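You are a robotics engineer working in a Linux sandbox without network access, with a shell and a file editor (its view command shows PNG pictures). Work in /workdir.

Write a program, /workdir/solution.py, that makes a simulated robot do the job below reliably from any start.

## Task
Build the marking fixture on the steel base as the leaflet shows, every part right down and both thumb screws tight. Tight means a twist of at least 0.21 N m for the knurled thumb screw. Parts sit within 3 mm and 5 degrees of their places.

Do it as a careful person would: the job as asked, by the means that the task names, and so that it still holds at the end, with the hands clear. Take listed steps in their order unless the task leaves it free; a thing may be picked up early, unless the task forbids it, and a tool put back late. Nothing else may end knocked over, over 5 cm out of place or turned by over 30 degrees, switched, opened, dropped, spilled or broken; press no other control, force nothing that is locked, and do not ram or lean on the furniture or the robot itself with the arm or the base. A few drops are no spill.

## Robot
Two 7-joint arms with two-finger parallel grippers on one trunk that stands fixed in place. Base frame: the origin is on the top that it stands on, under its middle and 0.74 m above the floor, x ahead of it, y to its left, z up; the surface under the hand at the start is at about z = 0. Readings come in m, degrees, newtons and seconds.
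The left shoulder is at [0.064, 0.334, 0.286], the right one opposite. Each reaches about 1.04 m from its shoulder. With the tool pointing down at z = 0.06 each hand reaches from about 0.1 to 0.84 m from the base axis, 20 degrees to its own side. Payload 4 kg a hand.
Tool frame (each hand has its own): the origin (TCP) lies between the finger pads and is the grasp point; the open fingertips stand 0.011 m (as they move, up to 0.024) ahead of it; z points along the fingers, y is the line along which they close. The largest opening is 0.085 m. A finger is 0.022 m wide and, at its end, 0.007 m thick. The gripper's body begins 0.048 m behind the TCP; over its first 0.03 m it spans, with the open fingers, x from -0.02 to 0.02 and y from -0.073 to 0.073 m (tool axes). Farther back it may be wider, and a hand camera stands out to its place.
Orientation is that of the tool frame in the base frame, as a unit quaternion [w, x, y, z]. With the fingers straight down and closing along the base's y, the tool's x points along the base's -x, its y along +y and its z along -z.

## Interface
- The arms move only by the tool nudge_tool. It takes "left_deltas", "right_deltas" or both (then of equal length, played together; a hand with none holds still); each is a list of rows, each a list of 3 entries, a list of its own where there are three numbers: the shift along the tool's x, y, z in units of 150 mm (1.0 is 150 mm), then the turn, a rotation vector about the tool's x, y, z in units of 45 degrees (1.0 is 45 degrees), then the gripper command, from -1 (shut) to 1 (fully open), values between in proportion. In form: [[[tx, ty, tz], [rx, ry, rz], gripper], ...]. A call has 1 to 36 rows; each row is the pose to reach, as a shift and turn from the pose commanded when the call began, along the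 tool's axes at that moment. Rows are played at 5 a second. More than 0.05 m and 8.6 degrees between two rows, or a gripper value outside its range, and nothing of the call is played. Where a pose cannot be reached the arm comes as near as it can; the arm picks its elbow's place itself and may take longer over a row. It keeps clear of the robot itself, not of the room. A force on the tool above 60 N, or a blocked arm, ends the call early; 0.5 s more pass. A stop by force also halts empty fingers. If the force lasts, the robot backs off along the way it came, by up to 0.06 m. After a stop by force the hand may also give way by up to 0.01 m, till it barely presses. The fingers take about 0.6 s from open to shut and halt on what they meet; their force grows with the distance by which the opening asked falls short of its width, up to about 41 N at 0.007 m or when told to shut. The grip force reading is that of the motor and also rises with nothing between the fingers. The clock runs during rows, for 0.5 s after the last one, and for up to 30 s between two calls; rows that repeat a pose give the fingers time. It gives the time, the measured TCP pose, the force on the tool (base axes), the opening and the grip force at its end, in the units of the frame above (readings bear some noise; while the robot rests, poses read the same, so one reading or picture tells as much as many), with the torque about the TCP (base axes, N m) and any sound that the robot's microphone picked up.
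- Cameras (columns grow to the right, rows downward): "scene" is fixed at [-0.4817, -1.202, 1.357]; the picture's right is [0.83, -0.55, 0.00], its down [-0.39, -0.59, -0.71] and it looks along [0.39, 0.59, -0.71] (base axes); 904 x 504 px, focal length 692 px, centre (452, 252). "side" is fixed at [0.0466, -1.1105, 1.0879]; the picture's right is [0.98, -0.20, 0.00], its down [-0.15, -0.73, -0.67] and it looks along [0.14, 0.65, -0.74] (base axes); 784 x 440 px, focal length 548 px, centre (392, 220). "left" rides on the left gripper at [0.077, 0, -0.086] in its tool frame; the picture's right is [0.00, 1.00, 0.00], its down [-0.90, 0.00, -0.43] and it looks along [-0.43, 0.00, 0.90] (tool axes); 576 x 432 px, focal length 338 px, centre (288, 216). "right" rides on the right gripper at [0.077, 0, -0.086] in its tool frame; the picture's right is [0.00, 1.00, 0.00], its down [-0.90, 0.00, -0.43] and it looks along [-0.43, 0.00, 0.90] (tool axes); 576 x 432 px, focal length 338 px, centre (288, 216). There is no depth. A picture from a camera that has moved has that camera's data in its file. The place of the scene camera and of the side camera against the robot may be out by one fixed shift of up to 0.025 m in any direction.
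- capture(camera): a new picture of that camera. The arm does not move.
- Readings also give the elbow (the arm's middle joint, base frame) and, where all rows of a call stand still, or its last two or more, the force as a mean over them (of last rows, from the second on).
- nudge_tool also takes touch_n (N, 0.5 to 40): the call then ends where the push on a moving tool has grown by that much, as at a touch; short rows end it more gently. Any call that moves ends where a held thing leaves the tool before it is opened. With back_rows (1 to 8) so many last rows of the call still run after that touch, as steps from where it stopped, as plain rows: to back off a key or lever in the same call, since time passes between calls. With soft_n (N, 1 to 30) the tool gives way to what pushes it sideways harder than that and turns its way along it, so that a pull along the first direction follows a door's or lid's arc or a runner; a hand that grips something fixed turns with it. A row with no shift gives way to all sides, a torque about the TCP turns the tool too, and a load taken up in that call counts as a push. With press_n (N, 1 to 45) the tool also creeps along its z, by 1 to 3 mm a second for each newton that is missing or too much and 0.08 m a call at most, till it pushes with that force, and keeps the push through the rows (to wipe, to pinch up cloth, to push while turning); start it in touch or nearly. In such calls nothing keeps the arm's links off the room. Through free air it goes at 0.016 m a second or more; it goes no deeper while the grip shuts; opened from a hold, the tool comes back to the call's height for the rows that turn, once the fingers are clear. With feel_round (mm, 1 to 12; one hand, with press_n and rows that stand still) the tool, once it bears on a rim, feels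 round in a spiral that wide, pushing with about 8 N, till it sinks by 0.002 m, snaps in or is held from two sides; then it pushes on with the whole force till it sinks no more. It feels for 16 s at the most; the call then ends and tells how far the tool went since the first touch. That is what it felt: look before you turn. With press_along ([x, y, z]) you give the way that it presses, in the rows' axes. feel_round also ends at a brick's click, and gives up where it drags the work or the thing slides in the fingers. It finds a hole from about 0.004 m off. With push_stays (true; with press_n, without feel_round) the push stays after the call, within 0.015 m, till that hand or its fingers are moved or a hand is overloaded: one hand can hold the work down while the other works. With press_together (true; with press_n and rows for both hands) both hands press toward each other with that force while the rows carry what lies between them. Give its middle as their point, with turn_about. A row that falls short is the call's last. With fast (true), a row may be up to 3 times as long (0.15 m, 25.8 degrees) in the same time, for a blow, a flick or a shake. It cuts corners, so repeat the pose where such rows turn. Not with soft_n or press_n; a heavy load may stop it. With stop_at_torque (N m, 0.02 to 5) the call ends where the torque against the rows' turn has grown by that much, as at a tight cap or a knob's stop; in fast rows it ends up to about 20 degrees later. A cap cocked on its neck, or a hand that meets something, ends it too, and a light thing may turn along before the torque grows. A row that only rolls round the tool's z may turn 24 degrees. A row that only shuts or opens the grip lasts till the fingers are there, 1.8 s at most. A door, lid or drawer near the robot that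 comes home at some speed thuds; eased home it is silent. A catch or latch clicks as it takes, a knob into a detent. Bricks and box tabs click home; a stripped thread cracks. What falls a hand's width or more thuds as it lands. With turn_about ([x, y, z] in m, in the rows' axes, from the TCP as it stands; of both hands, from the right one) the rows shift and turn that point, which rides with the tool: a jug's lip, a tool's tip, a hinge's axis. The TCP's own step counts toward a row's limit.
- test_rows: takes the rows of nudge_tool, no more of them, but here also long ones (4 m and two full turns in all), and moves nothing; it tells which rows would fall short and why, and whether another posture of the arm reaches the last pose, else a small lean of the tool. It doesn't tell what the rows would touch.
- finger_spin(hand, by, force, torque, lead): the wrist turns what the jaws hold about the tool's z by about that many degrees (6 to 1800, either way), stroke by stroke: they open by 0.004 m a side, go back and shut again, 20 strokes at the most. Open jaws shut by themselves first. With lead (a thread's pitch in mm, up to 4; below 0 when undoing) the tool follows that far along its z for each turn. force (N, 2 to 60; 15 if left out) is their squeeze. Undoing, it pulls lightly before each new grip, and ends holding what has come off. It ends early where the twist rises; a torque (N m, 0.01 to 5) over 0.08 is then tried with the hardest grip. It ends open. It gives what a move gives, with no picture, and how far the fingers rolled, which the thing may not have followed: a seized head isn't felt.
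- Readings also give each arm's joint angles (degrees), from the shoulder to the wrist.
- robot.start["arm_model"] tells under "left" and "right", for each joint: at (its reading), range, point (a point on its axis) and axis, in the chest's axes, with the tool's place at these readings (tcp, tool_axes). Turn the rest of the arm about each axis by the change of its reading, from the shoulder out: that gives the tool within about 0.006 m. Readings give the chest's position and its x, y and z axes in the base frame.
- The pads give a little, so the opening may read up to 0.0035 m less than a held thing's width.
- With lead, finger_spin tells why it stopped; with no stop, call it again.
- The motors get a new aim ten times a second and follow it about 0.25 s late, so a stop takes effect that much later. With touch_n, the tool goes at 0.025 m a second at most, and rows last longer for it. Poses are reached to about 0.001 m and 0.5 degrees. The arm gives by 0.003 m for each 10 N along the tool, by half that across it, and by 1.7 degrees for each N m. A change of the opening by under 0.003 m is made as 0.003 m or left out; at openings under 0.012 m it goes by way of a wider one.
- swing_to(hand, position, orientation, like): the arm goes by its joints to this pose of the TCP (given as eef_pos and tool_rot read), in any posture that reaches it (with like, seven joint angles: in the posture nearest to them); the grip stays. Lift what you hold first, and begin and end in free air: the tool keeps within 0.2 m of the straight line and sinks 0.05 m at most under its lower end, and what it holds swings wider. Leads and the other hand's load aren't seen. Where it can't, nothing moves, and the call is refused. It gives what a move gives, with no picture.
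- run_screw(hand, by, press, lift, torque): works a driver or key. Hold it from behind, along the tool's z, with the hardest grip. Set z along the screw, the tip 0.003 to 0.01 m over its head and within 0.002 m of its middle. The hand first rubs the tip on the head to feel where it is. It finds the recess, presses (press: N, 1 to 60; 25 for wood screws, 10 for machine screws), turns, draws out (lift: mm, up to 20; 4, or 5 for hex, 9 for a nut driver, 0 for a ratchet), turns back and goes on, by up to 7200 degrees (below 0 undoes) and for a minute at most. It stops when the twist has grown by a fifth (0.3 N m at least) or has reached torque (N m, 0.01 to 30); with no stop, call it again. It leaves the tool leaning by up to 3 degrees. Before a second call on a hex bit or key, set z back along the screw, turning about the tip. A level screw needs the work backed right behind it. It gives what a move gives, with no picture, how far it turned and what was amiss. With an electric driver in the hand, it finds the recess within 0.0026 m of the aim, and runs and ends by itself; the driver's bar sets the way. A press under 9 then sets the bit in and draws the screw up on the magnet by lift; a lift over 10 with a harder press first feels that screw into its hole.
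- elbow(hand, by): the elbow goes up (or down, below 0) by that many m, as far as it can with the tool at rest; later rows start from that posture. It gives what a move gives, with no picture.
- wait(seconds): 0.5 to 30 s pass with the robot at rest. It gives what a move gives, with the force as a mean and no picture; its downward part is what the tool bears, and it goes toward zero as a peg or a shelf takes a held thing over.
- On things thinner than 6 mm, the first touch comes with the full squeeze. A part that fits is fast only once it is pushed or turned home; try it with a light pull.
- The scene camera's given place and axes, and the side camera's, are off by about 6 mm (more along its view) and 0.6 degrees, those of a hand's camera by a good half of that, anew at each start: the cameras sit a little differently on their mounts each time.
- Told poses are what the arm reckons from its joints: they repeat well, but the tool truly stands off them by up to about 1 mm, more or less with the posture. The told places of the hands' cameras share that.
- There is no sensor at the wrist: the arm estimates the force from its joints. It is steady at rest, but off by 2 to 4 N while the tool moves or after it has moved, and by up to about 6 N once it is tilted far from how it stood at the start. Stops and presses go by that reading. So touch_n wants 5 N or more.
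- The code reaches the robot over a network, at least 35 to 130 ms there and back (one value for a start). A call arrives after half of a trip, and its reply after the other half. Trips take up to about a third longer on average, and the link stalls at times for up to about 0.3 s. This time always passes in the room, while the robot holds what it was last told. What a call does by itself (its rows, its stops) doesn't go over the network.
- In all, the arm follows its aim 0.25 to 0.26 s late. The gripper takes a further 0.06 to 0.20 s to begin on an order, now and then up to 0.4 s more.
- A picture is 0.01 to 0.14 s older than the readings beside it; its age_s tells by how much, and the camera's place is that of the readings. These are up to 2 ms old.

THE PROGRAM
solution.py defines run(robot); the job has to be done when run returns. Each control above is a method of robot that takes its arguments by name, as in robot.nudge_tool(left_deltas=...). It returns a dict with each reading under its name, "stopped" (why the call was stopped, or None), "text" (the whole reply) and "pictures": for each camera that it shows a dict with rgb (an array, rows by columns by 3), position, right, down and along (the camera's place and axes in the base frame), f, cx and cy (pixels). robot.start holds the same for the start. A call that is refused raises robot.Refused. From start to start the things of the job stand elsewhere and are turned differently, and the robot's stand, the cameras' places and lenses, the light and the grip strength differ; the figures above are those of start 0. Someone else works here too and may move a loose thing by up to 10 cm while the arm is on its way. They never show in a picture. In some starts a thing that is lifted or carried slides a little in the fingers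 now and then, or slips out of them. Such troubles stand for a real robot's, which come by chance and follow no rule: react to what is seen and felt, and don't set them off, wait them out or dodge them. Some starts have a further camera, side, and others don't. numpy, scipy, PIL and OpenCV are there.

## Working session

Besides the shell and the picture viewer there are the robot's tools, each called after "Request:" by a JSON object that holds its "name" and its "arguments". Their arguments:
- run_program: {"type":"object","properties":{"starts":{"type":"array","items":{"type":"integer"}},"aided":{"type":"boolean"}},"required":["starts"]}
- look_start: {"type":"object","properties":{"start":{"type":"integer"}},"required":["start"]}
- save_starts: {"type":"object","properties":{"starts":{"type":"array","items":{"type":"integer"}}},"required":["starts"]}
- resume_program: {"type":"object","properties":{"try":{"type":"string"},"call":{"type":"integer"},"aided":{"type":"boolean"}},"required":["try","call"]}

Start 0 reads:
time_s: 0.0
left_eef_pos: [0.3764, -0.0049, 0.2497]
left_tool_rot: [0.0, 0.0, 1.0, 0.001]
left_contact_force: [0.0, 0.0, 0.0]
left_torque: [0.0, 0.0, 0.0]
left_width: 0.085
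left_finger_force: 0.1
left_joint angles: [43.9, 23.6, -3.8, 87.4, 1.6, 69.1, 132.0]
left_elbow: [0.1849, 0.217, 0.672]
right_eef_pos: [0.4269, -0.4442, 0.3078]
right_tool_rot: [0.0, 0.001, 1.0, 0.0]
right_contact_force: [0.0, 0.0, 0.0]
right_torque: [0.0, 0.0, 0.0]
right_width: 0.085
right_finger_force: 0.0
right_joint angles: [22.3, 13.7, 50.4, 95.2, -10.8, 76.1, -150.1]
right_elbow: [0.159, -0.298, 0.693]
chest position: [0.0001, 0.0, 0.2857]
chest axes: [[1.0, -0.0004, 0.0], [0.0004, 1.0, 0.0], [0.0, 0.0, 1.0]]
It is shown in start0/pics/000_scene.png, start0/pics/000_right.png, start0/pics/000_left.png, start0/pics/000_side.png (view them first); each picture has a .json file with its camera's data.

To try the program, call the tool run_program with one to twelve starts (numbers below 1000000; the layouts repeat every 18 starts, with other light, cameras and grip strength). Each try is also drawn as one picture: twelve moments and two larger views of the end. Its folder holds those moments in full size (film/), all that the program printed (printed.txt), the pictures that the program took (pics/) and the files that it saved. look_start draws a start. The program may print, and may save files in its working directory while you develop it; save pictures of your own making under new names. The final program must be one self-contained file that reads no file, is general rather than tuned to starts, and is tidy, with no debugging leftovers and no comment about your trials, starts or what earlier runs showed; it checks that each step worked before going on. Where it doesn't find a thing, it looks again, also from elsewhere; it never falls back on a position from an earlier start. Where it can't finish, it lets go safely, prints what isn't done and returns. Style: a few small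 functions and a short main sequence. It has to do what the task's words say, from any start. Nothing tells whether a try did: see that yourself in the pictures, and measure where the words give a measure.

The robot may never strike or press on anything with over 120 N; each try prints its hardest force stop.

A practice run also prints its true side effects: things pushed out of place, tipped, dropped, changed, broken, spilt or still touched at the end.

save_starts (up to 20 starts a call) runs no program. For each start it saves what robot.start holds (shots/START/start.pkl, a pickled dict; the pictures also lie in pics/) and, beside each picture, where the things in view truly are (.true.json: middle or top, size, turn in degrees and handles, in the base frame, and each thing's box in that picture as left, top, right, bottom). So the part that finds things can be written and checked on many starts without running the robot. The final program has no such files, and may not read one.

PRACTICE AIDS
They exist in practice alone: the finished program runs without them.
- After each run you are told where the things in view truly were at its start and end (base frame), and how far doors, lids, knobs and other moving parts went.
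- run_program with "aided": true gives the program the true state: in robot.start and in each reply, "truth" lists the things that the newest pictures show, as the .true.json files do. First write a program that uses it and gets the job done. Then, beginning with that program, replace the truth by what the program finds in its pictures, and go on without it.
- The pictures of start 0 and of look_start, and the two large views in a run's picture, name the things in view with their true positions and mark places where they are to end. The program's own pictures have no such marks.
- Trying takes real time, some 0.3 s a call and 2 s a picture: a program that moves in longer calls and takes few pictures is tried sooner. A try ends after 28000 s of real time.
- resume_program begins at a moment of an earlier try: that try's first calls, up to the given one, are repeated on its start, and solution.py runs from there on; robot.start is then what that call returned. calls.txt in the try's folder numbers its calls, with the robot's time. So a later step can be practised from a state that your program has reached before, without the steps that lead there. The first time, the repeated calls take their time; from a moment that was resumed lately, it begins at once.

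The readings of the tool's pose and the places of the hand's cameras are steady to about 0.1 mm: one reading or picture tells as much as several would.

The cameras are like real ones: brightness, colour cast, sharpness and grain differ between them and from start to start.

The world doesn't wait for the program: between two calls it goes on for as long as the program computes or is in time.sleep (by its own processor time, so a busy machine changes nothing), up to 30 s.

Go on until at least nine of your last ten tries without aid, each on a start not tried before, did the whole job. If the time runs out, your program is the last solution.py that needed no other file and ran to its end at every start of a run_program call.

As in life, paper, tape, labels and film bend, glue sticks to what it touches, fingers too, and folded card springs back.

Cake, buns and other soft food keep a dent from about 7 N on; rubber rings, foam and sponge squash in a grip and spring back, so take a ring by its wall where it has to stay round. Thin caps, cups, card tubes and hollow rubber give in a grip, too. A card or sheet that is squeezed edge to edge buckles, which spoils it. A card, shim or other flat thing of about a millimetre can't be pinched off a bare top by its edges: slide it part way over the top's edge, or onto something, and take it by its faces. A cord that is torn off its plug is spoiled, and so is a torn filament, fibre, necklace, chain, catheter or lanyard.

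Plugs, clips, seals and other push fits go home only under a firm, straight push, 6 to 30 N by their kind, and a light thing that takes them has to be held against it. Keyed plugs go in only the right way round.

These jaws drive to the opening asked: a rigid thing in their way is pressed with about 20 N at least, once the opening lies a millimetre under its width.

```bash
cd /workdir; ls -laR . | head -60; cat start0/pics/*.json | head -150
```

```text
.:
total 16
drwxr-xr-x  4 agent agent 4096 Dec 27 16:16 .
drwxr-xr-x 22 root  root  4096 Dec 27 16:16 ..
drwxr-xr-x  2 agent agent 4096 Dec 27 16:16 pics
drwxr-xr-x  3 agent agent 4096 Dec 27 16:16 start0

./pics:
total 8
drwxr-xr-x 2 agent agent 4096 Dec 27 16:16 .
drwxr-xr-x 4 agent agent 4096 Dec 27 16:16 ..

./start0:
total 12
drwxr-xr-x 3 agent agent 4096 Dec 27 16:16 .
drwxr-xr-x 4 agent agent 4096 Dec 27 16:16 ..
drwxr-xr-x 2 agent agent 4096 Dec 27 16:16 pics

./start0/pics:
total 1692
drwxr-xr-x 2 agent agent   4096 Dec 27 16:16 .
drwxr-xr-x 3 agent agent   4096 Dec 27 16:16 ..
-rw-r--r-- 1 agent agent    197 Jan  1  1970 000_left.json
-rw-r--r-- 1 agent agent 287082 Jan  1  1970 000_left.png
-rw-r--r-- 1 agent agent    198 Jan  1  1970 000_right.json
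-rw-r--r-- 1 agent agent 285630 Jan  1  1970 000_right.png
-rw-r--r-- 1 agent agent    198 Jan  1  1970 000_scene.json
-rw-r--r-- 1 agent agent 639646 Jan  1  1970 000_scene.png
-rw-r--r-- 1 agent agent    198 Jan  1  1970 000_side.json
-rw-r--r-- 1 agent agent 485764 Jan  1  1970 000_side.png
{"position": [0.2986, -0.0044, 0.3359], "right": [-0.0005, 1.0, 0.0019], "down": [0.9036, -0.0003, 0.4283], "along": [0.4283, 0.0019, -0.9036], "f": 338.2, "cx": 288.0, "cy": 216.0, "age_s": 0.119}{"position": [0.3507, -0.4444, 0.3945], "right": [0.0007, 1.0, -0.0002], "down": [0.9034, -0.0005, 0.4289], "along": [0.4289, -0.0004, -0.9034], "f": 338.2, "cx": 288.0, "cy": 216.0, "age_s": 0.095}{"position": [-0.4817, -1.202, 1.357], "right": [0.8338, -0.5521, 0.0], "down": [-0.3895, -0.5882, -0.7087], "along": [0.3913, 0.5909, -0.7055], "f": 692.4, "cx": 452.0, "cy": 252.0, "age_s": 0.105}{"position": [0.0466, -1.1105, 1.0879], "right": [0.9791, -0.2033, 0.0], "down": [-0.1513, -0.7284, -0.6682], "along": [0.1359, 0.6543, -0.744], "f": 548.4, "cx": 392.0, "cy": 220.0, "age_s": 0.119}
```

View /workdir/start0/pics/000_scene.png

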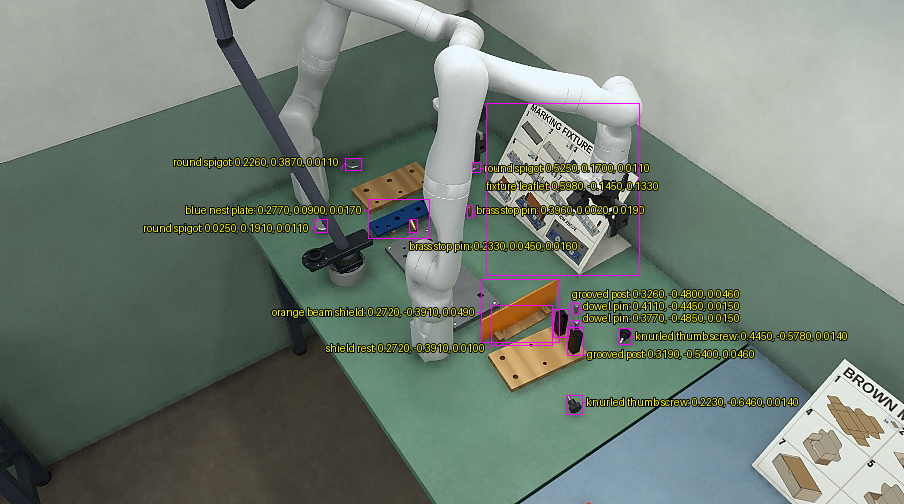

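View /workdir/start0/pics/000_right.png

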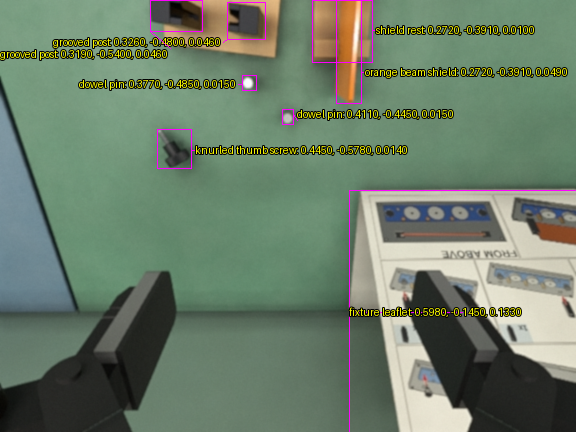

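View /workdir/start0/pics/000_left.png

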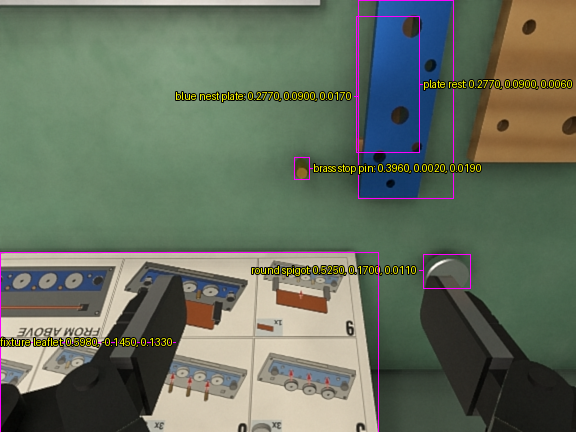

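View /workdir/start0/pics/000_side.png

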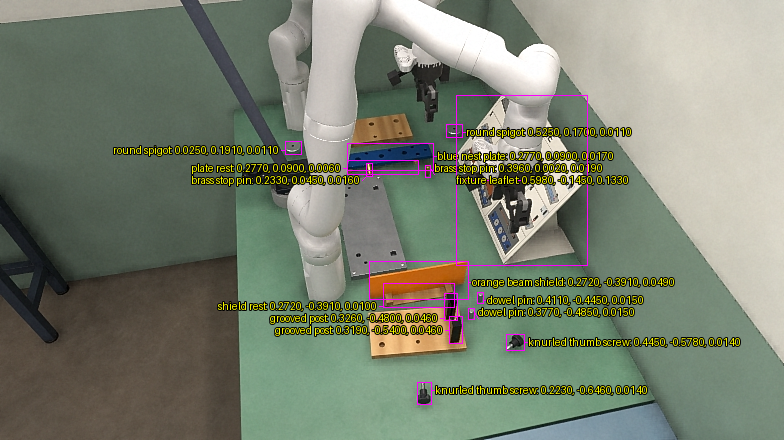

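Request:
{"name": "save_starts", "arguments": {"starts": [0,1,2,3,4,5,6,7,8,9,10,11,12,13,14,15,16,17]}}

```text
shots/0: start.pkl, pics/000_scene.true.json, pics/000_right.true.json, pics/000_left.true.json, pics/000_side.true.json
shots/1: start.pkl, pics/000_scene.true.json, pics/000_right.true.json, pics/000_left.true.json, pics/000_side.true.json
shots/2: start.pkl, pics/000_scene.true.json, pics/000_right.true.json, pics/000_left.true.json, pics/000_side.true.json
shots/3: start.pkl, pics/000_scene.true.json, pics/000_right.true.json, pics/000_left.true.json, pics/000_side.true.json
shots/4: start.pkl, pics/000_scene.true.json, pics/000_right.true.json, pics/000_left.true.json, pics/000_side.true.json
shots/5: start.pkl, pics/000_scene.true.json, pics/000_right.true.json, pics/000_left.true.json, pics/000_side.true.json
shots/6: start.pkl, pics/000_scene.true.json, pics/000_right.true.json, pics/000_left.true.json, pics/000_side.true.json
shots/7: start.pkl, pics/000_scene.true.json, pics/000_right.true.json, pics/000_left.true.json, pics/000_side.true.json
shots/8: start.pkl, pics/000_scene.true.json, pics/000_right.true.json, pics/000_left.true.json, pics/000_side.true.json
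shots/9: start.pkl, pics/000_scene.true.json, pics/000_right.true.json, pics/000_left.true.json, pics/000_side.true.json
shots/10: start.pkl, pics/000_scene.true.json, pics/000_right.true.json, pics/000_left.true.json, pics/000_side.true.json
shots/11: start.pkl, pics/000_scene.true.json, pics/000_right.true.json, pics/000_left.true.json, pics/000_side.true.json
shots/12: start.pkl, pics/000_scene.true.json, pics/000_right.true.json, pics/000_left.true.json, pics/000_side.true.json
shots/13: start.pkl, pics/000_scene.true.json, pics/000_right.true.json, pics/000_left.true.json, pics/000_side.true.json
shots/14: start.pkl, pics/000_scene.true.json, pics/000_right.true.json, pics/000_left.true.json, pics/000_side.true.json
shots/15: start.pkl, pics/000_scene.true.json, pics/000_right.true.json, pics/000_left.true.json, pics/000_side.true.json
shots/16: start.pkl, pics/000_scene.true.json, pics/000_right.true.json, pics/000_left.true.json, pics/000_side.true.json
shots/17: start.pkl, pics/000_scene.true.json, pics/000_right.true.json, pics/000_left.true.json, pics/000_side.true.json
```

```bash
cd /workdir; nproc; free -g; python3 -V; python3 -c "import cv2, scipy, numpy, PIL; print(cv2.__version__, scipy.__version__, numpy.__version__, PIL.__version__)"; pip list 2>/dev/null | head -50
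```

```text
2
               total        used        free      shared  buff/cache   available
Mem:               3           0           3           0           0           3
Swap:              0           0           0
Python 3.13.15
4.12.0 1.16.1 2.3.5 12.3.0
```

```bash
cd /workdir; cat shots/0/pics/000_scene.true.json; echo; cat shots/0/pics/000_side.true.json | head -c 1500; echo; python3 -c "
import pickle
d=pickle.load(open('shots/0/start.pkl','rb'))
for k,v in d.items():
    if k=='pictures': print(k, {c:{kk:(vv if kk!='rgb' else vv.shape) for kk,vv in p.items()} for c,p in v.items()})
    else: print(k,repr(v))
"; ls shots/*/pics | grep -c side.png
```

```text
{"time_s": 0.0, "things": [{"name": "blue nest plate", "centre": [0.277, 0.09, 0.017], "size": [0.3, 0.058, 0.01], "yaw": 0.0, "tilt": 0, "foot_top_z": [0.012, 0.022], "box": [368, 199, 429, 238]}, {"name": "dowel pin", "centre": [0.377, -0.485, 0.015], "size": [0.012, 0.012, 0.03], "yaw": 65.0, "tilt": 0, "foot_top_z": [0.0, 0.03], "box": [573, 320, 579, 329]}, {"name": "grooved post", "centre": [0.326, -0.48, 0.046], "size": [0.024, 0.02, 0.085], "yaw": -97.0, "tilt": 0, "foot_top_z": [0.004, 0.089], "box": [553, 309, 568, 337]}, {"name": "dowel pin", "centre": [0.411, -0.445, 0.015], "size": [0.012, 0.012, 0.03], "yaw": 156.0, "tilt": 0, "foot_top_z": [0.0, 0.03], "box": [573, 303, 579, 314]}, {"name": "grooved post", "centre": [0.319, -0.54, 0.046], "size": [0.024, 0.02, 0.085], "yaw": 83.0, "tilt": 0, "foot_top_z": [0.004, 0.089], "box": [567, 327, 583, 355]}, {"name": "round spigot", "centre": [0.525, 0.17, 0.011], "size": [0.048, 0.048, 0.022], "yaw": 135.0, "tilt": 0, "foot_top_z": [0.0, 0.022], "box": [472, 162, 480, 172]}, {"name": "brass stop pin", "centre": [0.233, 0.045, 0.016], "size": [0.013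, 0.013, 0.038], "yaw": 46.0, "tilt": 47, "foot_top_z": [-0.004, 0.035], "box": [409, 219, 417, 232]}, {"name": "round spigot", "centre": [0.025, 0.191, 0.011], "size": [0.048, 0.048, 0.022], "yaw": 48.0, "tilt": 0, "foot_top_z": [0.0, 0.022], "box": [315, 219, 327, 232]}, {"name": "brass stop pin", "centre": [0.396, 0.002, 0.019], "size": [0.013, 0.013, 0.038], "yaw": -173.0, "tilt": 0, "foot_top_z": [0.0, 0.038], "box": [467, 205, 472, 217]}, {"name": "round spigot", "centre": [0.226, 0.387, 0.011], "size": [0.048, 0.048, 0.022], "yaw": 27.0, "tilt": 0, "foot_top_z": [0.0, 0.022], "box": [345, 158, 361, 170]}, {"name": "orange beam shield", "centre": [0.272, -0.391, 0.049], "size": [0.004, 0.232, 0.085], "yaw": -90.0, "tilt": 0, "foot_top_z": [0.006, 0.091], "box": [481, 279, 559, 342]}, {"name": "knurled thumb screw", "centre": [0.445, -0.578, 0.014], "size": [0.028, 0.028, 0.04], "yaw": -154.0, "tilt": 90, "foot_top_z": [0.0, 0.028], "box": [619, 328, 631, 344]}, {"name": "knurled thumb screw", "centre": [0.223, -0.646, 0.014], "size": [0.028, 0.028, 0.04], "yaw": 79.0, "tilt": 90, "foot_top_z": [0.0, 0.028], "box": [566, 395, 582, 414]}, {"name": "plate rest", "centre": [0.277, 0.09, 0.006], "size": [0.066, 0.212, 0.012], "yaw": -90.0, "tilt": 0, "foot_top_z": [0.0, 0.012]}, {"name": "fixture leaflet", "centre": [0.598, -0.145, 0.133], "size": [0.42, 0.193, 0.265], "yaw": -90.0, "tilt": 0, "foot_top_z": [0.0, 0.265], "box": [486, 103, 639, 275]}, {"name": "shield rest", "centre": [0.272, -0.391, 0.01], "size": [0.056, 0.17, 0.019], "yaw": -90.0, "tilt": 0, "foot_top_z": [0.0, 0.019], "box": [491, 305, 552, 345]}]}
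{"time_s": 0.0, "things": [{"name": "blue nest plate", "centre": [0.277, 0.09, 0.017], "size": [0.3, 0.058, 0.01], "yaw": 0.0, "tilt": 0, "foot_top_z": [0.012, 0.022], "box": [347, 143, 433, 170]}, {"name": "dowel pin", "centre": [0.377, -0.485, 0.015], "size": [0.012, 0.012, 0.03], "yaw": 65.0, "tilt": 0, "foot_top_z": [0.0, 0.03], "box": [468, 308, 474, 319]}, {"name": "grooved post", "centre": [0.326, -0.48, 0.046], "size": [0.024, 0.02, 0.085], "yaw": -97.0, "tilt": 0, "foot_top_z": [0.004, 0.089], "box": [444, 293, 457, 320]}, {"name": "dowel pin", "centre": [0.411, -0.445, 0.015], "size": [0.012, 0.012, 0.03], "yaw": 156.0, "tilt": 0, "foot_top_z": [0.0, 0.03], "box": [477, 292, 483, 303]}, {"name": "grooved post", "centre": [0.319, -0.54, 0.046], "size": [0.024, 0.02, 0.085], "yaw": 83.0, "tilt": 0, "foot_top_z": [0.004, 0.089], "box": [449, 316, 462, 343]}, {"name": "round spigot", "centre": [0.525, 0.17, 0.011], "size": [0.048, 0.048, 0.022], "yaw": 135.0, "tilt": 0, "foot_top_z": [0.0, 0.022], "box": [446, 124, 462, 137]}, {"name": "brass stop pin", "centre": [0.233, 0.045, 0.016], "size": [0.013, 0.013, 0.038], "yaw": 46.0, "tilt": 47, "foot_top_z": [-0.004, 0.035], "box": [366, 163, 372, 176]}, {"name": "round spigot", "centre": [0.025, 0.191, 0.011], "size": [0.048, 0.048, 0.022], "yaw": 48.0, "tilt": 0, "foot_top_z": [0.0, 0.022], "box": [285, 141, 301, 154]}, {"name": "brass stop pin", "centre": [0.396, 0.002, 0.019], "size": [0.013, 0.013, 0.038], "yaw": -173.
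stopped None
text 'time_s: 0.0\nleft_eef_pos: [0.3764, -0.0049, 0.2497]\nleft_tool_rot: [0.0, 0.0, 1.0, 0.001]\nleft_contact_force: [0.0, 0.0, 0.0]\nleft_torque: [0.0, 0.0, 0.0]\nleft_width: 0.085\nleft_finger_force: 0.1\nleft_joint angles: [43.9, 23.6, -3.8, 87.4, 1.6, 69.1, 132.0]\nleft_elbow: [0.1849, 0.217, 0.672]\nright_eef_pos: [0.4269, -0.4442, 0.3078]\nright_tool_rot: [0.0, 0.001, 1.0, 0.0]\nright_contact_force: [0.0, 0.0, 0.0]\nright_torque: [0.0, 0.0, 0.0]\nright_width: 0.085\nright_finger_force: 0.0\nright_joint angles: [22.3, 13.7, 50.4, 95.2, -10.8, 76.1, -150.1]\nright_elbow: [0.159, -0.298, 0.693]\nchest position: [0.0001, 0.0, 0.2857]\nchest axes: [[1.0, -0.0004, 0.0], [0.0004, 1.0, 0.0], [0.0, 0.0, 1.0]]'
time_s 0.0
left_eef_pos [0.3764, -0.0049, 0.2497]
left_tool_rot [0.0, 0.0, 1.0, 0.001]
left_contact_force [0.0, 0.0, 0.0]
left_torque [0.0, 0.0, 0.0]
left_width 0.085
left_finger_force 0.1
left_joint angles [43.9, 23.6, -3.8, 87.4, 1.6, 69.1, 132.0]
left_elbow [0.1849, 0.217, 0.672]
right_eef_pos [0.4269, -0.4442, 0.3078]
right_tool_rot [0.0, 0.001, 1.0, 0.0]
right_contact_force [0.0, 0.0, 0.0]
right_torque [0.0, 0.0, 0.0]
right_width 0.085
right_finger_force 0.0
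right_joint angles [22.3, 13.7, 50.4, 95.2, -10.8, 76.1, -150.1]
right_elbow [0.159, -0.298, 0.693]
chest position [0.0001, 0.0, 0.2857]
chest axes [[1.0, -0.0004, 0.0], [0.0004, 1.0, 0.0], [0.0, 0.0, 1.0]]
pictures {'scene': {'position': array([-0.4817, -1.202 ,  1.357 ]), 'right': array([ 0.8338, -0.5521,  0.    ]), 'down': array([-0.3895, -0.5882, -0.7087]), 'along': array([ 0.3913,  0.5909, -0.7055]), 'f': 692.4, 'cx': 452.0, 'cy': 252.0, 'age_s': 0.105, 'rgb': (504, 904, 3)}, 'right': {'position': array([ 0.3507, -0.4444,  0.3945]), 'right': array([ 7.e-04,  1.e+00, -2.e-04]), 'down': array([ 9.034e-01, -5.000e-04,  4.289e-01]), 'along': array([ 4.289e-01, -4.000e-04, -9.034e-01]), 'f': 338.2, 'cx': 288.0, 'cy': 216.0, 'age_s': 0.095, 'rgb': (432, 576, 3)}, 'left': {'position': array([ 0.2986, -0.0044,  0.3359]), 'right': array([-5.0e-04,  1.0e+00,  1.9e-03]), 'down': array([ 9.036e-01, -3.000e-04,  4.283e-01]), 'along': array([ 0.4283,  0.0019, -0.9036]), 'f': 338.2, 'cx': 288.0, 'cy': 216.0, 'age_s': 0.119, 'rgb': (432, 576, 3)}, 'side': {'position': array([ 0.0466, -1.1105,  1.0879]), 'right': array([ 0.9791, -0.2033,  0.    ]), 'down': array([-0.1513, -0.7284, -0.6682]), 'along': array([ 0.1359,  0.6543, -0.744 ]), 'f': 548.4, 'cx': 392.0, 'cy': 220.0, 'age_s': 0.119, 'rgb': (440, 784, 3)}}
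arm_model {'left': {'at': [43.87, 23.58, -3.79, 87.44, 1.65, 69.11, 132.0], 'range': [[-175.0, 175.0], [-126.0, 126.0], [-175.0, 175.0], [2.0, 145.0], [-175.0, 175.0], [-117.0, 117.0], [-175.0, 175.0]], 'point': [[0.06, 0.33, -0.1283], [0.0637, 0.3339, 0.0], [0.1288, 0.2801, 0.1928], [0.1848, 0.2175, 0.3858], [0.3105, 0.0687, 0.3114], [0.3767, -0.0049, 0.2735], [0.3765, -0.0048, 0.1061]], 'axis': [[0.0, 0.0, -1.0], [0.6931, 0.7209, 0.0], [0.2884, -0.2773, 0.9165], [0.7352, 0.6773, -0.0264], [0.6257, -0.6932, -0.3578], [0.7424, 0.6699, 0.0004], [-0.0005, 0.0012, -1.0]], 'slides': [False, False, False, False, False, False, False], 'tcp': [0.3764, -0.0046, -0.036], 'tool_axes': [[-1.0, -0.0011, 0.0005], [-0.0011, 1.0, 0.0012], [-0.0005, 0.0012, -1.0]]}, 'right': {'at': [22.28, 13.7, 50.41, 95.24, -10.8, 76.14, -150.11], 'range': [[-175.0, 175.0], [-126.0, 126.0], [-175.0, 175.0], [2.0, 145.0], [-175.0, 175.0], [-117.0, 117.0], [-175.0, 175.0]], 'point': [[0.06, -0.33, -0.1283], [0.062, -0.335, 0.0], [0.1105, -0.322, 0.2044], [0.1595, -0.2975, 0.4077], [0.3378, -0.393, 0.3567], [0.427, -0.4441, 0.3314], [0.4271, -0.4441, 0.1639]], 'axis': [[0.0, 0.0, 1.0], [-0.3792, 0.9253, 0.0], [-0.2191, -0.0898, -0.9716], [0.4512, 0.8736, -0.1825], [-0.8415, 0.4845, 0.239], [0.4989, 0.8667, -0.0005], [-0.0002, 0.0006, 1.0]], 'slides': [False, False, False, False, False, False, False], 'tcp': [0.4271, -0.4442, 0.0219], 'tool_axes': [[-1.0, 0.0007, -0.0002], [0.0007, 1.0, -0.0006], [0.0002, -0.0006, -1.0]]}}
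18
```

```bash
cd /workdir; cat > dev_list.py <<'E'
import json,glob,pickle,sys
for s in map(int,sys.argv[1:]):
    T={}
    for f in sorted(glob.glob(f'shots/{s}/pics/*.true.json')):
        for t in json.load(open(f))['things']:
            T[(t['name'],tuple(t['centre']))]=t
    d=pickle.load(open(f'shots/{s}/start.pkl','rb'))
    print('== start',s,list(d['pictures']),d['left_eef_pos'],d['right_eef_pos'],d['chest position'], d['pictures']['left']['f'])
    for k in sorted(T):
        t=T[k]; print('  ',t['name'],t['centre'],t['size'],t['yaw'],t['tilt'],t['foot_top_z'],{a:b for a,b in t.items() if a not in('name','centre','size','yaw','tilt','foot_top_z','box')} or '')
E
python3 dev_list.py 0 1 2 3 4 5 6 7 8
```

```text
== start 0 ['scene', 'right', 'left', 'side'] [0.3764, -0.0049, 0.2497] [0.4269, -0.4442, 0.3078] [0.0001, 0.0, 0.2857] 338.2
   blue nest plate [0.277, 0.09, 0.017] [0.3, 0.058, 0.01] 0.0 0 [0.012, 0.022] 
   brass stop pin [0.233, 0.045, 0.016] [0.013, 0.013, 0.038] 46.0 47 [-0.004, 0.035] 
   brass stop pin [0.396, 0.002, 0.019] [0.013, 0.013, 0.038] -173.0 0 [0.0, 0.038] 
   dowel pin [0.377, -0.485, 0.015] [0.012, 0.012, 0.03] 65.0 0 [0.0, 0.03] 
   dowel pin [0.411, -0.445, 0.015] [0.012, 0.012, 0.03] 156.0 0 [0.0, 0.03] 
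   fixture leaflet [0.598, -0.145, 0.133] [0.42, 0.193, 0.265] -90.0 0 [0.0, 0.265] 
   grooved post [0.319, -0.54, 0.046] [0.024, 0.02, 0.085] 83.0 0 [0.004, 0.089] 
   grooved post [0.326, -0.48, 0.046] [0.024, 0.02, 0.085] -97.0 0 [0.004, 0.089] 
   knurled thumb screw [0.223, -0.646, 0.014] [0.028, 0.028, 0.04] 79.0 90 [0.0, 0.028] 
   knurled thumb screw [0.445, -0.578, 0.014] [0.028, 0.028, 0.04] -154.0 90 [0.0, 0.028] 
   orange beam shield [0.272, -0.391, 0.049] [0.004, 0.232, 0.085] -90.0 0 [0.006, 0.091] 
   plate rest [0.277, 0.09, 0.006] [0.066, 0.212, 0.012] -90.0 0 [0.0, 0.012] 
   round spigot [0.025, 0.191, 0.011] [0.048, 0.048, 0.022] 48.0 0 [0.0, 0.022] 
   round spigot [0.226, 0.387, 0.011] [0.048, 0.048, 0.022] 27.0 0 [0.0, 0.022] 
   round spigot [0.525, 0.17, 0.011] [0.048, 0.048, 0.022] 135.0 0 [0.0, 0.022] 
   shield rest [0.272, -0.391, 0.01] [0.056, 0.17, 0.019] -90.0 0 [0.0, 0.019] 
== start 1 ['scene', 'right', 'left', 'side'] [0.4129, 0.2017, 0.3373] [0.4296, -0.1643, 0.2605] [-0.0, 0.0002, 0.2857] 338.2
   blue nest plate [0.387, 0.286, 0.017] [0.3, 0.058, 0.01] -7.0 0 [0.012, 0.022] 
   brass stop pin [0.424, 0.116, 0.019] [0.013, 0.013, 0.038] 39.0 0 [0.0, 0.038] 
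   brass stop pin [0.43, 0.359, 0.019] [0.013, 0.013, 0.038] -79.0 0 [0.0, 0.038] 
   brass stop pin [0.461, 0.08, 0.019] [0.013, 0.013, 0.038] 128.0 0 [0.0, 0.038] 
   dowel pin [0.212, -0.336, 0.015] [0.012, 0.012, 0.03] 106.0 0 [0.0, 0.03] 
   dowel pin [0.371, 0.003, 0.015] [0.012, 0.012, 0.03] -62.0 0 [0.0, 0.03] 
   fixture leaflet [0.624, -0.02, 0.133] [0.42, 0.193, 0.265] -83.0 0 [0.0, 0.265] 
   grooved post [0.457, -0.34, 0.046] [0.024, 0.02, 0.085] 90.0 0 [0.004, 0.089] 
   grooved post [0.457, -0.28, 0.046] [0.024, 0.02, 0.085] -90.0 0 [0.004, 0.089] 
   knurled thumb screw [0.281, -0.44, 0.014] [0.028, 0.028, 0.04] 145.0 90 [0.0, 0.028] 
   knurled thumb screw [0.534, -0.357, 0.014] [0.028, 0.028, 0.04] -155.0 90 [0.0, 0.028] 
   orange beam shield [0.291, -0.186, 0.049] [0.004, 0.232, 0.085] -88.0 0 [0.006, 0.091] 
   round spigot [0.192, 0.41, 0.011] [0.048, 0.048, 0.022] -142.0 0 [0.0, 0.022] 
   round spigot [0.345, 0.566, 0.011] [0.048, 0.048, 0.022] -120.0 0 [0.0, 0.022] 
   round spigot [0.647, 0.35, 0.011] [0.048, 0.048, 0.022] -97.0 0 [0.0, 0.022] 
   shield rest [0.291, -0.186, 0.01] [0.056, 0.17, 0.019] -88.0 0 [0.0, 0.019] 
== start 2 ['scene', 'right', 'left', 'side'] [0.4853, 0.2439, 0.253] [0.4411, -0.1299, 0.2728] [0.0, 0.0, 0.2859] 338.2
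   blue nest plate [0.355, 0.194, 0.017] [0.3, 0.058, 0.01] 1.0 0 [0.012, 0.022] 
   brass stop pin [0.097, 0.081, 0.019] [0.013, 0.013, 0.038] -141.0 0 [0.0, 0.038] 
   brass stop pin [0.491, 0.133, 0.019] [0.013, 0.013, 0.038] -96.0 0 [0.0, 0.038] 
   brass stop pin [0.565, 0.336, 0.019] [0.013, 0.013, 0.038] -91.0 0 [0.0, 0.038] 
   dowel pin [0.158, -0.426, 0.015] [0.012, 0.012, 0.03] -147.0 0 [0.0, 0.03] 
   dowel pin [0.564, -0.376, 0.015] [0.012, 0.012, 0.03] 50.0 0 [0.0, 0.03] 
   fixture leaflet [0.62, -0.118, 0.133] [0.42, 0.193, 0.265] -83.0 0 [0.0, 0.265] 
   grooved post [0.447, -0.38, 0.046] [0.024, 0.02, 0.085] -88.0 0 [0.004, 0.089] 
   grooved post [0.45, -0.439, 0.046] [0.024, 0.02, 0.085] 92.0 0 [0.004, 0.089] 
   knurled thumb screw [0.244, -0.42, 0.014] [0.028, 0.028, 0.04] 66.0 90 [0.0, 0.028] 
   knurled thumb screw [0.264, -0.538, 0.014] [0.028, 0.028, 0.04] 107.0 90 [0.0, 0.028] 
   orange beam shield [0.359, -0.288, 0.049] [0.004, 0.232, 0.085] -79.0 0 [0.006, 0.091] 
   round spigot [0.105, 0.179, 0.011] [0.048, 0.048, 0.022] 86.0 0 [0.0, 0.022] 
   round spigot [0.192, 0.44, 0.011] [0.048, 0.048, 0.022] 61.0 0 [0.0, 0.022] 
   round spigot [0.433, 0.485, 0.011] [0.048, 0.048, 0.022] -94.0 0 [0.0, 0.022] 
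   spigot block [0.377, 0.328, 0.008] [0.115, 0.23, 0.016] -90.0 0 [0.0, 0.016] 
== start 3 ['scene', 'right', 'left', 'side'] [0.5212, 0.2848, 0.2815] [0.4353, -0.1475, 0.3045] [0.0, -0.0001, 0.2858] 338.2
   blue nest plate [0.379, 0.252, 0.017] [0.3, 0.058, 0.01] 1.0 0 [0.012, 0.022] 
   brass stop pin [0.092, 0.41, 0.019] [0.013, 0.013, 0.038] 145.0 0 [0.0, 0.038] 
   brass stop pin [0.12, 0.16, 0.019] [0.013, 0.013, 0.038] -77.0 0 [0.0, 0.038] 
   brass stop pin [0.41, 0.082, 0.019] [0.013, 0.013, 0.038] -139.0 0 [0.0, 0.038] 
   dowel pin [0.417, -0.197, 0.015] [0.012, 0.012, 0.03] -95.0 0 [0.0, 0.03] 
   dowel pin [0.423, -0.116, 0.015] [0.012, 0.012, 0.03] 51.0 0 [0.0, 0.03] 
   fixture leaflet [0.622, -0.081, 0.133] [0.42, 0.193, 0.265] -93.0 0 [0.0, 0.265] 
   grooved post [0.388, -0.435, 0.046] [0.024, 0.02, 0.085] 85.0 0 [0.004, 0.089] 
   grooved post [0.393, -0.375, 0.046] [0.024, 0.02, 0.085] -95.0 0 [0.004, 0.089] 
   knurled thumb screw [0.313, -0.368, 0.024] [0.028, 0.028, 0.04] -95.0 0 [0.004, 0.045] 
   knurled thumb screw [0.475, -0.356, 0.014] [0.028, 0.028, 0.04] 68.0 90 [0.0, 0.028] 
   orange beam shield [0.283, -0.234, 0.049] [0.004, 0.232, 0.085] -108.0 0 [0.006, 0.091] 
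   plate rest [0.379, 0.252, 0.006] [0.066, 0.212, 0.012] -89.0 0 [0.0, 0.012] 
   round spigot [0.183, 0.477, 0.011] [0.048, 0.048, 0.022] -123.0 0 [0.0, 0.022] 
   round spigot [0.309, 0.513, 0.011] [0.048, 0.048, 0.022] -95.0 0 [0.0, 0.022] 
   round spigot [0.573, 0.361, 0.011] [0.048, 0.048, 0.022] 173.0 0 [0.0, 0.022] 
== start 4 ['scene', 'right', 'left', 'side'] [0.431, 0.1594, 0.2553] [0.4938, -0.2269, 0.3088] [0.0001, 0.0001, 0.2859] 338.2
   blue nest plate [0.376, 0.185, 0.017] [0.3, 0.058, 0.01] 1.0 0 [0.012, 0.022] 
   brass stop pin [0.29, 0.46, 0.019] [0.013, 0.013, 0.038] 88.0 0 [0.0, 0.038] 
   brass stop pin [0.307, 0.406, 0.019] [0.013, 0.013, 0.038] 168.0 0 [0.0, 0.038] 
   brass stop pin [0.444, -0.146, 0.019] [0.013, 0.013, 0.038] 46.0 0 [0.0, 0.038] 
   dowel pin [0.214, -0.415, 0.015] [0.012, 0.012, 0.03] 57.0 0 [0.0, 0.03] 
   dowel pin [0.554, -0.177, 0.015] [0.012, 0.012, 0.03] 77.0 0 [0.0, 0.03] 
   grooved post [0.456, -0.436, 0.046] [0.024, 0.02, 0.085] 84.0 0 [0.004, 0.089] 
   grooved post [0.461, -0.376, 0.046] [0.024, 0.02, 0.085] -96.0 0 [0.004, 0.089] 
   knurled thumb screw [0.382, -0.368, 0.024] [0.028, 0.028, 0.04] -96.0 0 [0.004, 0.045] 
   knurled thumb screw [0.402, -0.522, 0.014] [0.028, 0.028, 0.04] 3.0 90 [0.0, 0.028] 
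   orange beam shield [0.416, -0.274, 0.049] [0.004, 0.232, 0.085] -84.0 0 [0.006, 0.091] 
   plate rest [0.376, 0.185, 0.006] [0.066, 0.212, 0.012] -89.0 0 [0.0, 0.012] 
   round spigot [0.551, -0.054, 0.011] [0.048, 0.048, 0.022] 32.0 0 [0.0, 0.022] 
   round spigot [0.551, 0.375, 0.011] [0.048, 0.048, 0.022] -74.0 0 [0.0, 0.022] 
   round spigot [0.617, 0.236, 0.011] [0.048, 0.048, 0.022] 90.0 0 [0.0, 0.022] 
   spigot block [0.377, 0.327, 0.008] [0.115, 0.23, 0.016] -90.0 0 [0.0, 0.016] 
== start 5 ['scene', 'right', 'left', 'side'] [0.4888, 0.2376, 0.2477] [0.4165, -0.1933, 0.3256] [0.0001, 0.0001, 0.2859] 338.2
   blue nest plate [0.382, 0.222, 0.017] [0.3, 0.058, 0.01] -1.0 0 [0.012, 0.022] 
   brass stop pin [0.338, 0.287, 0.019] [0.013, 0.013, 0.038] -79.0 0 [0.0, 0.038] 
   brass stop pin [0.445, 0.127, 0.019] [0.013, 0.013, 0.038] 104.0 0 [0.0, 0.038] 
   brass stop pin [0.481, 0.13, 0.019] [0.013, 0.013, 0.038] 69.0 0 [0.0, 0.038] 
   dowel pin [0.151, -0.286, 0.015] [0.012, 0.012, 0.03] -106.0 0 [0.0, 0.03] 
   dowel pin [0.536, -0.257, 0.015] [0.012, 0.012, 0.03] 16.0 0 [0.0, 0.03] 
   grooved post [0.457, -0.39, 0.046] [0.024, 0.02, 0.085] 90.0 0 [0.004, 0.089] 
   grooved post [0.457, -0.33, 0.046] [0.024, 0.02, 0.085] -90.0 0 [0.004, 0.089] 
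   knurled thumb screw [0.337, -0.503, 0.014] [0.028, 0.028, 0.04] 91.0 90 [0.0, 0.028] 
   knurled thumb screw [0.598, -0.343, 0.014] [0.028, 0.028, 0.04] 64.0 90 [0.0, 0.028] 
   orange beam shield [0.362, -0.216, 0.049] [0.004, 0.232, 0.085] -72.0 0 [0.006, 0.091] 
   plate rest [0.382, 0.222, 0.006] [0.066, 0.212, 0.012] -91.0 0 [0.0, 0.012] 
   round spigot [0.12, 0.225, 0.011] [0.048, 0.048, 0.022] 28.0 0 [0.0, 0.022] 
   round spigot [0.173, 0.359, 0.011] [0.048, 0.048, 0.022] 139.0 0 [0.0, 0.022] 
   round spigot [0.577, 0.298, 0.011] [0.048, 0.048, 0.022] -90.0 0 [0.0, 0.022] 
   spigot block [0.377, 0.377, 0.008] [0.115, 0.23, 0.016] -90.0 0 [0.0, 0.016] 
== start 6 ['scene', 'right', 'left', 'side'] [0.4437, 0.1216, 0.2738] [0.492, -0.2303, 0.2577] [-0.0, -0.0001, 0.2857] 338.2
   blue nest plate [0.291, 0.2, 0.017] [0.3, 0.058, 0.01] -4.0 0 [0.012, 0.022] 
   brass stop pin [0.447, 0.453, 0.019] [0.013, 0.013, 0.038] 107.0 0 [0.0, 0.038] 
   brass stop pin [0.449, -0.041, 0.019] [0.013, 0.013, 0.038] -151.0 0 [0.0, 0.038] 
   brass stop pin [0.534, 0.079, 0.019] [0.013, 0.013, 0.038] -143.0 0 [0.0, 0.038] 
   dowel pin [0.171, -0.176, 0.015] [0.012, 0.012, 0.03] -167.0 0 [0.0, 0.03] 
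   dowel pin [0.242, -0.356, 0.015] [0.012, 0.012, 0.03] -89.0 0 [0.0, 0.03] 
   fixture leaflet [0.636, -0.164, 0.133] [0.42, 0.193, 0.265] -87.0 0 [0.0, 0.265] 
   grooved post [0.457, -0.44, 0.046] [0.024, 0.02, 0.085] 90.0 0 [0.004, 0.089] 
   grooved post [0.457, -0.38, 0.046] [0.024, 0.02, 0.085] -90.0 0 [0.004, 0.089] 
   knurled thumb screw [0.401, -0.349, 0.018] [0.028, 0.028, 0.04] 89.0 104 [0.0, 0.037] 
   knurled thumb screw [0.555, -0.477, 0.014] [0.028, 0.028, 0.04] 85.0 90 [0.0, 0.028] 
   orange beam shield [0.382, -0.279, 0.049] [0.004, 0.232, 0.085] -91.0 0 [0.006, 0.091] 
   round spigot [0.175, 0.373, 0.011] [0.048, 0.048, 0.022] 52.0 0 [0.0, 0.022] 
   round spigot [0.261, 0.368, 0.011] [0.048, 0.048, 0.022] -60.0 0 [0.0, 0.022] 
   round spigot [0.517, 0.38, 0.017] [0.048, 0.048, 0.022] -115.0 0 [0.007, 0.028] 
   shield rest [0.382, -0.279, 0.01] [0.056, 0.17, 0.019] -91.0 0 [0.0, 0.019] 
== start 7 ['scene', 'right', 'left', 'side'] [0.3758, -0.0207, 0.2736] [0.4686, -0.5665, 0.2928] [0.0, 0.0, 0.2859] 338.2
   blue nest plate [0.405, 0.07, 0.017] [0.3, 0.058, 0.01] -2.0 0 [0.012, 0.022] 
   brass stop pin [0.106, 0.01, 0.019] [0.013, 0.013, 0.038] 178.0 0 [0.0, 0.038] 
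   brass stop pin [0.403, -0.047, 0.019] [0.013, 0.013, 0.038] -115.0 0 [0.0, 0.038] 
   brass stop pin [0.431, 0.136, 0.019] [0.013, 0.013, 0.038] -65.0 0 [0.0, 0.038] 
   dowel pin [0.396, -0.61, 0.015] [0.012, 0.012, 0.03] -48.0 0 [0.0, 0.03] 
   dowel pin [0.454, -0.402, 0.015] [0.012, 0.012, 0.03] -147.0 0 [0.0, 0.03] 
   grooved post [0.385, -0.464, 0.046] [0.024, 0.02, 0.085] -85.0 0 [0.004, 0.089] 
   grooved post [0.39, -0.524, 0.046] [0.024, 0.02, 0.085] 95.0 0 [0.004, 0.089] 
   knurled thumb screw [0.473, -0.538, 0.014] [0.028, 0.028, 0.04] 50.0 90 [0.0, 0.028] 
   knurled thumb screw [0.568, -0.521, 0.014] [0.028, 0.028, 0.04] 20.0 90 [0.0, 0.028] 
   orange beam shield [0.303, -0.384, 0.049] [0.004, 0.232, 0.085] -96.0 0 [0.006, 0.091] 
   plate rest [0.405, 0.07, 0.006] [0.066, 0.212, 0.012] -92.0 0 [0.0, 0.012] 
   round spigot [0.092, 0.216, 0.011] [0.048, 0.048, 0.022] 136.0 0 [0.0, 0.022] 
   round spigot [0.322, 0.35, 0.011] [0.048, 0.048, 0.022] -20.0 0 [0.0, 0.022] 
   round spigot [0.462, -0.102, 0.011] [0.048, 0.048, 0.022] -134.0 0 [0.0, 0.022] 
   screw block [0.307, -0.501, 0.008] [0.11, 0.21, 0.016] -85.0 0 [0.0, 0.016] 
== start 8 ['scene', 'right', 'left', 'side'] [0.4525, 0.3019, 0.2403] [0.4545, -0.067, 0.2934] [-0.0, 0.0001, 0.2859] 338.2
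   blue nest plate [0.406, 0.279, 0.017] [0.3, 0.058, 0.01] -3.0 0 [0.012, 0.022] 
   brass stop pin [0.224, 0.528, 0.019] [0.013, 0.013, 0.038] -3.0 0 [0.0, 0.038] 
   brass stop pin [0.287, 0.35, 0.019] [0.013, 0.013, 0.038] 168.0 0 [0.0, 0.038] 
   brass stop pin [0.516, 0.075, 0.019] [0.013, 0.013, 0.038] 106.0 0 [0.0, 0.038] 
   dowel pin [0.435, -0.425, 0.015] [0.012, 0.012, 0.03] -118.0 0 [0.0, 0.03] 
   dowel pin [0.497, -0.38, 0.015] [0.012, 0.012, 0.03] 180.0 0 [0.0, 0.03] 
   grooved post [0.441, -0.276, 0.046] [0.024, 0.02, 0.085] -89.0 0 [0.004, 0.089] 
   grooved post [0.442, -0.336, 0.046] [0.024, 0.02, 0.085] 91.0 0 [0.004, 0.089] 
   knurled thumb screw [0.213, -0.304, 0.014] [0.028, 0.028, 0.04] -177.0 90 [-0.006, 0.034] 
   knurled thumb screw [0.378, -0.432, 0.014] [0.028, 0.028, 0.04] 157.0 90 [0.0, 0.028] 
   orange beam shield [0.369, -0.181, 0.049] [0.004, 0.232, 0.085] -74.0 0 [0.006, 0.091] 
   plate rest [0.406, 0.279, 0.006] [0.066, 0.212, 0.012] -93.0 0 [0.0, 0.012] 
   round spigot [0.164, 0.395, 0.011] [0.048, 0.048, 0.022] -156.0 0 [0.0, 0.022] 
   round spigot [0.323, 0.555, 0.011] [0.048, 0.048, 0.022] -17.0 0 [0.0, 0.022] 
   round spigot [0.575, 0.402, 0.011] [0.048, 0.048, 0.022] 85.0 0 [0.0, 0.022] 
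   spigot block [0.377, 0.427, 0.008] [0.115, 0.23, 0.016] -90.0 0 [0.0, 0.016] 
```

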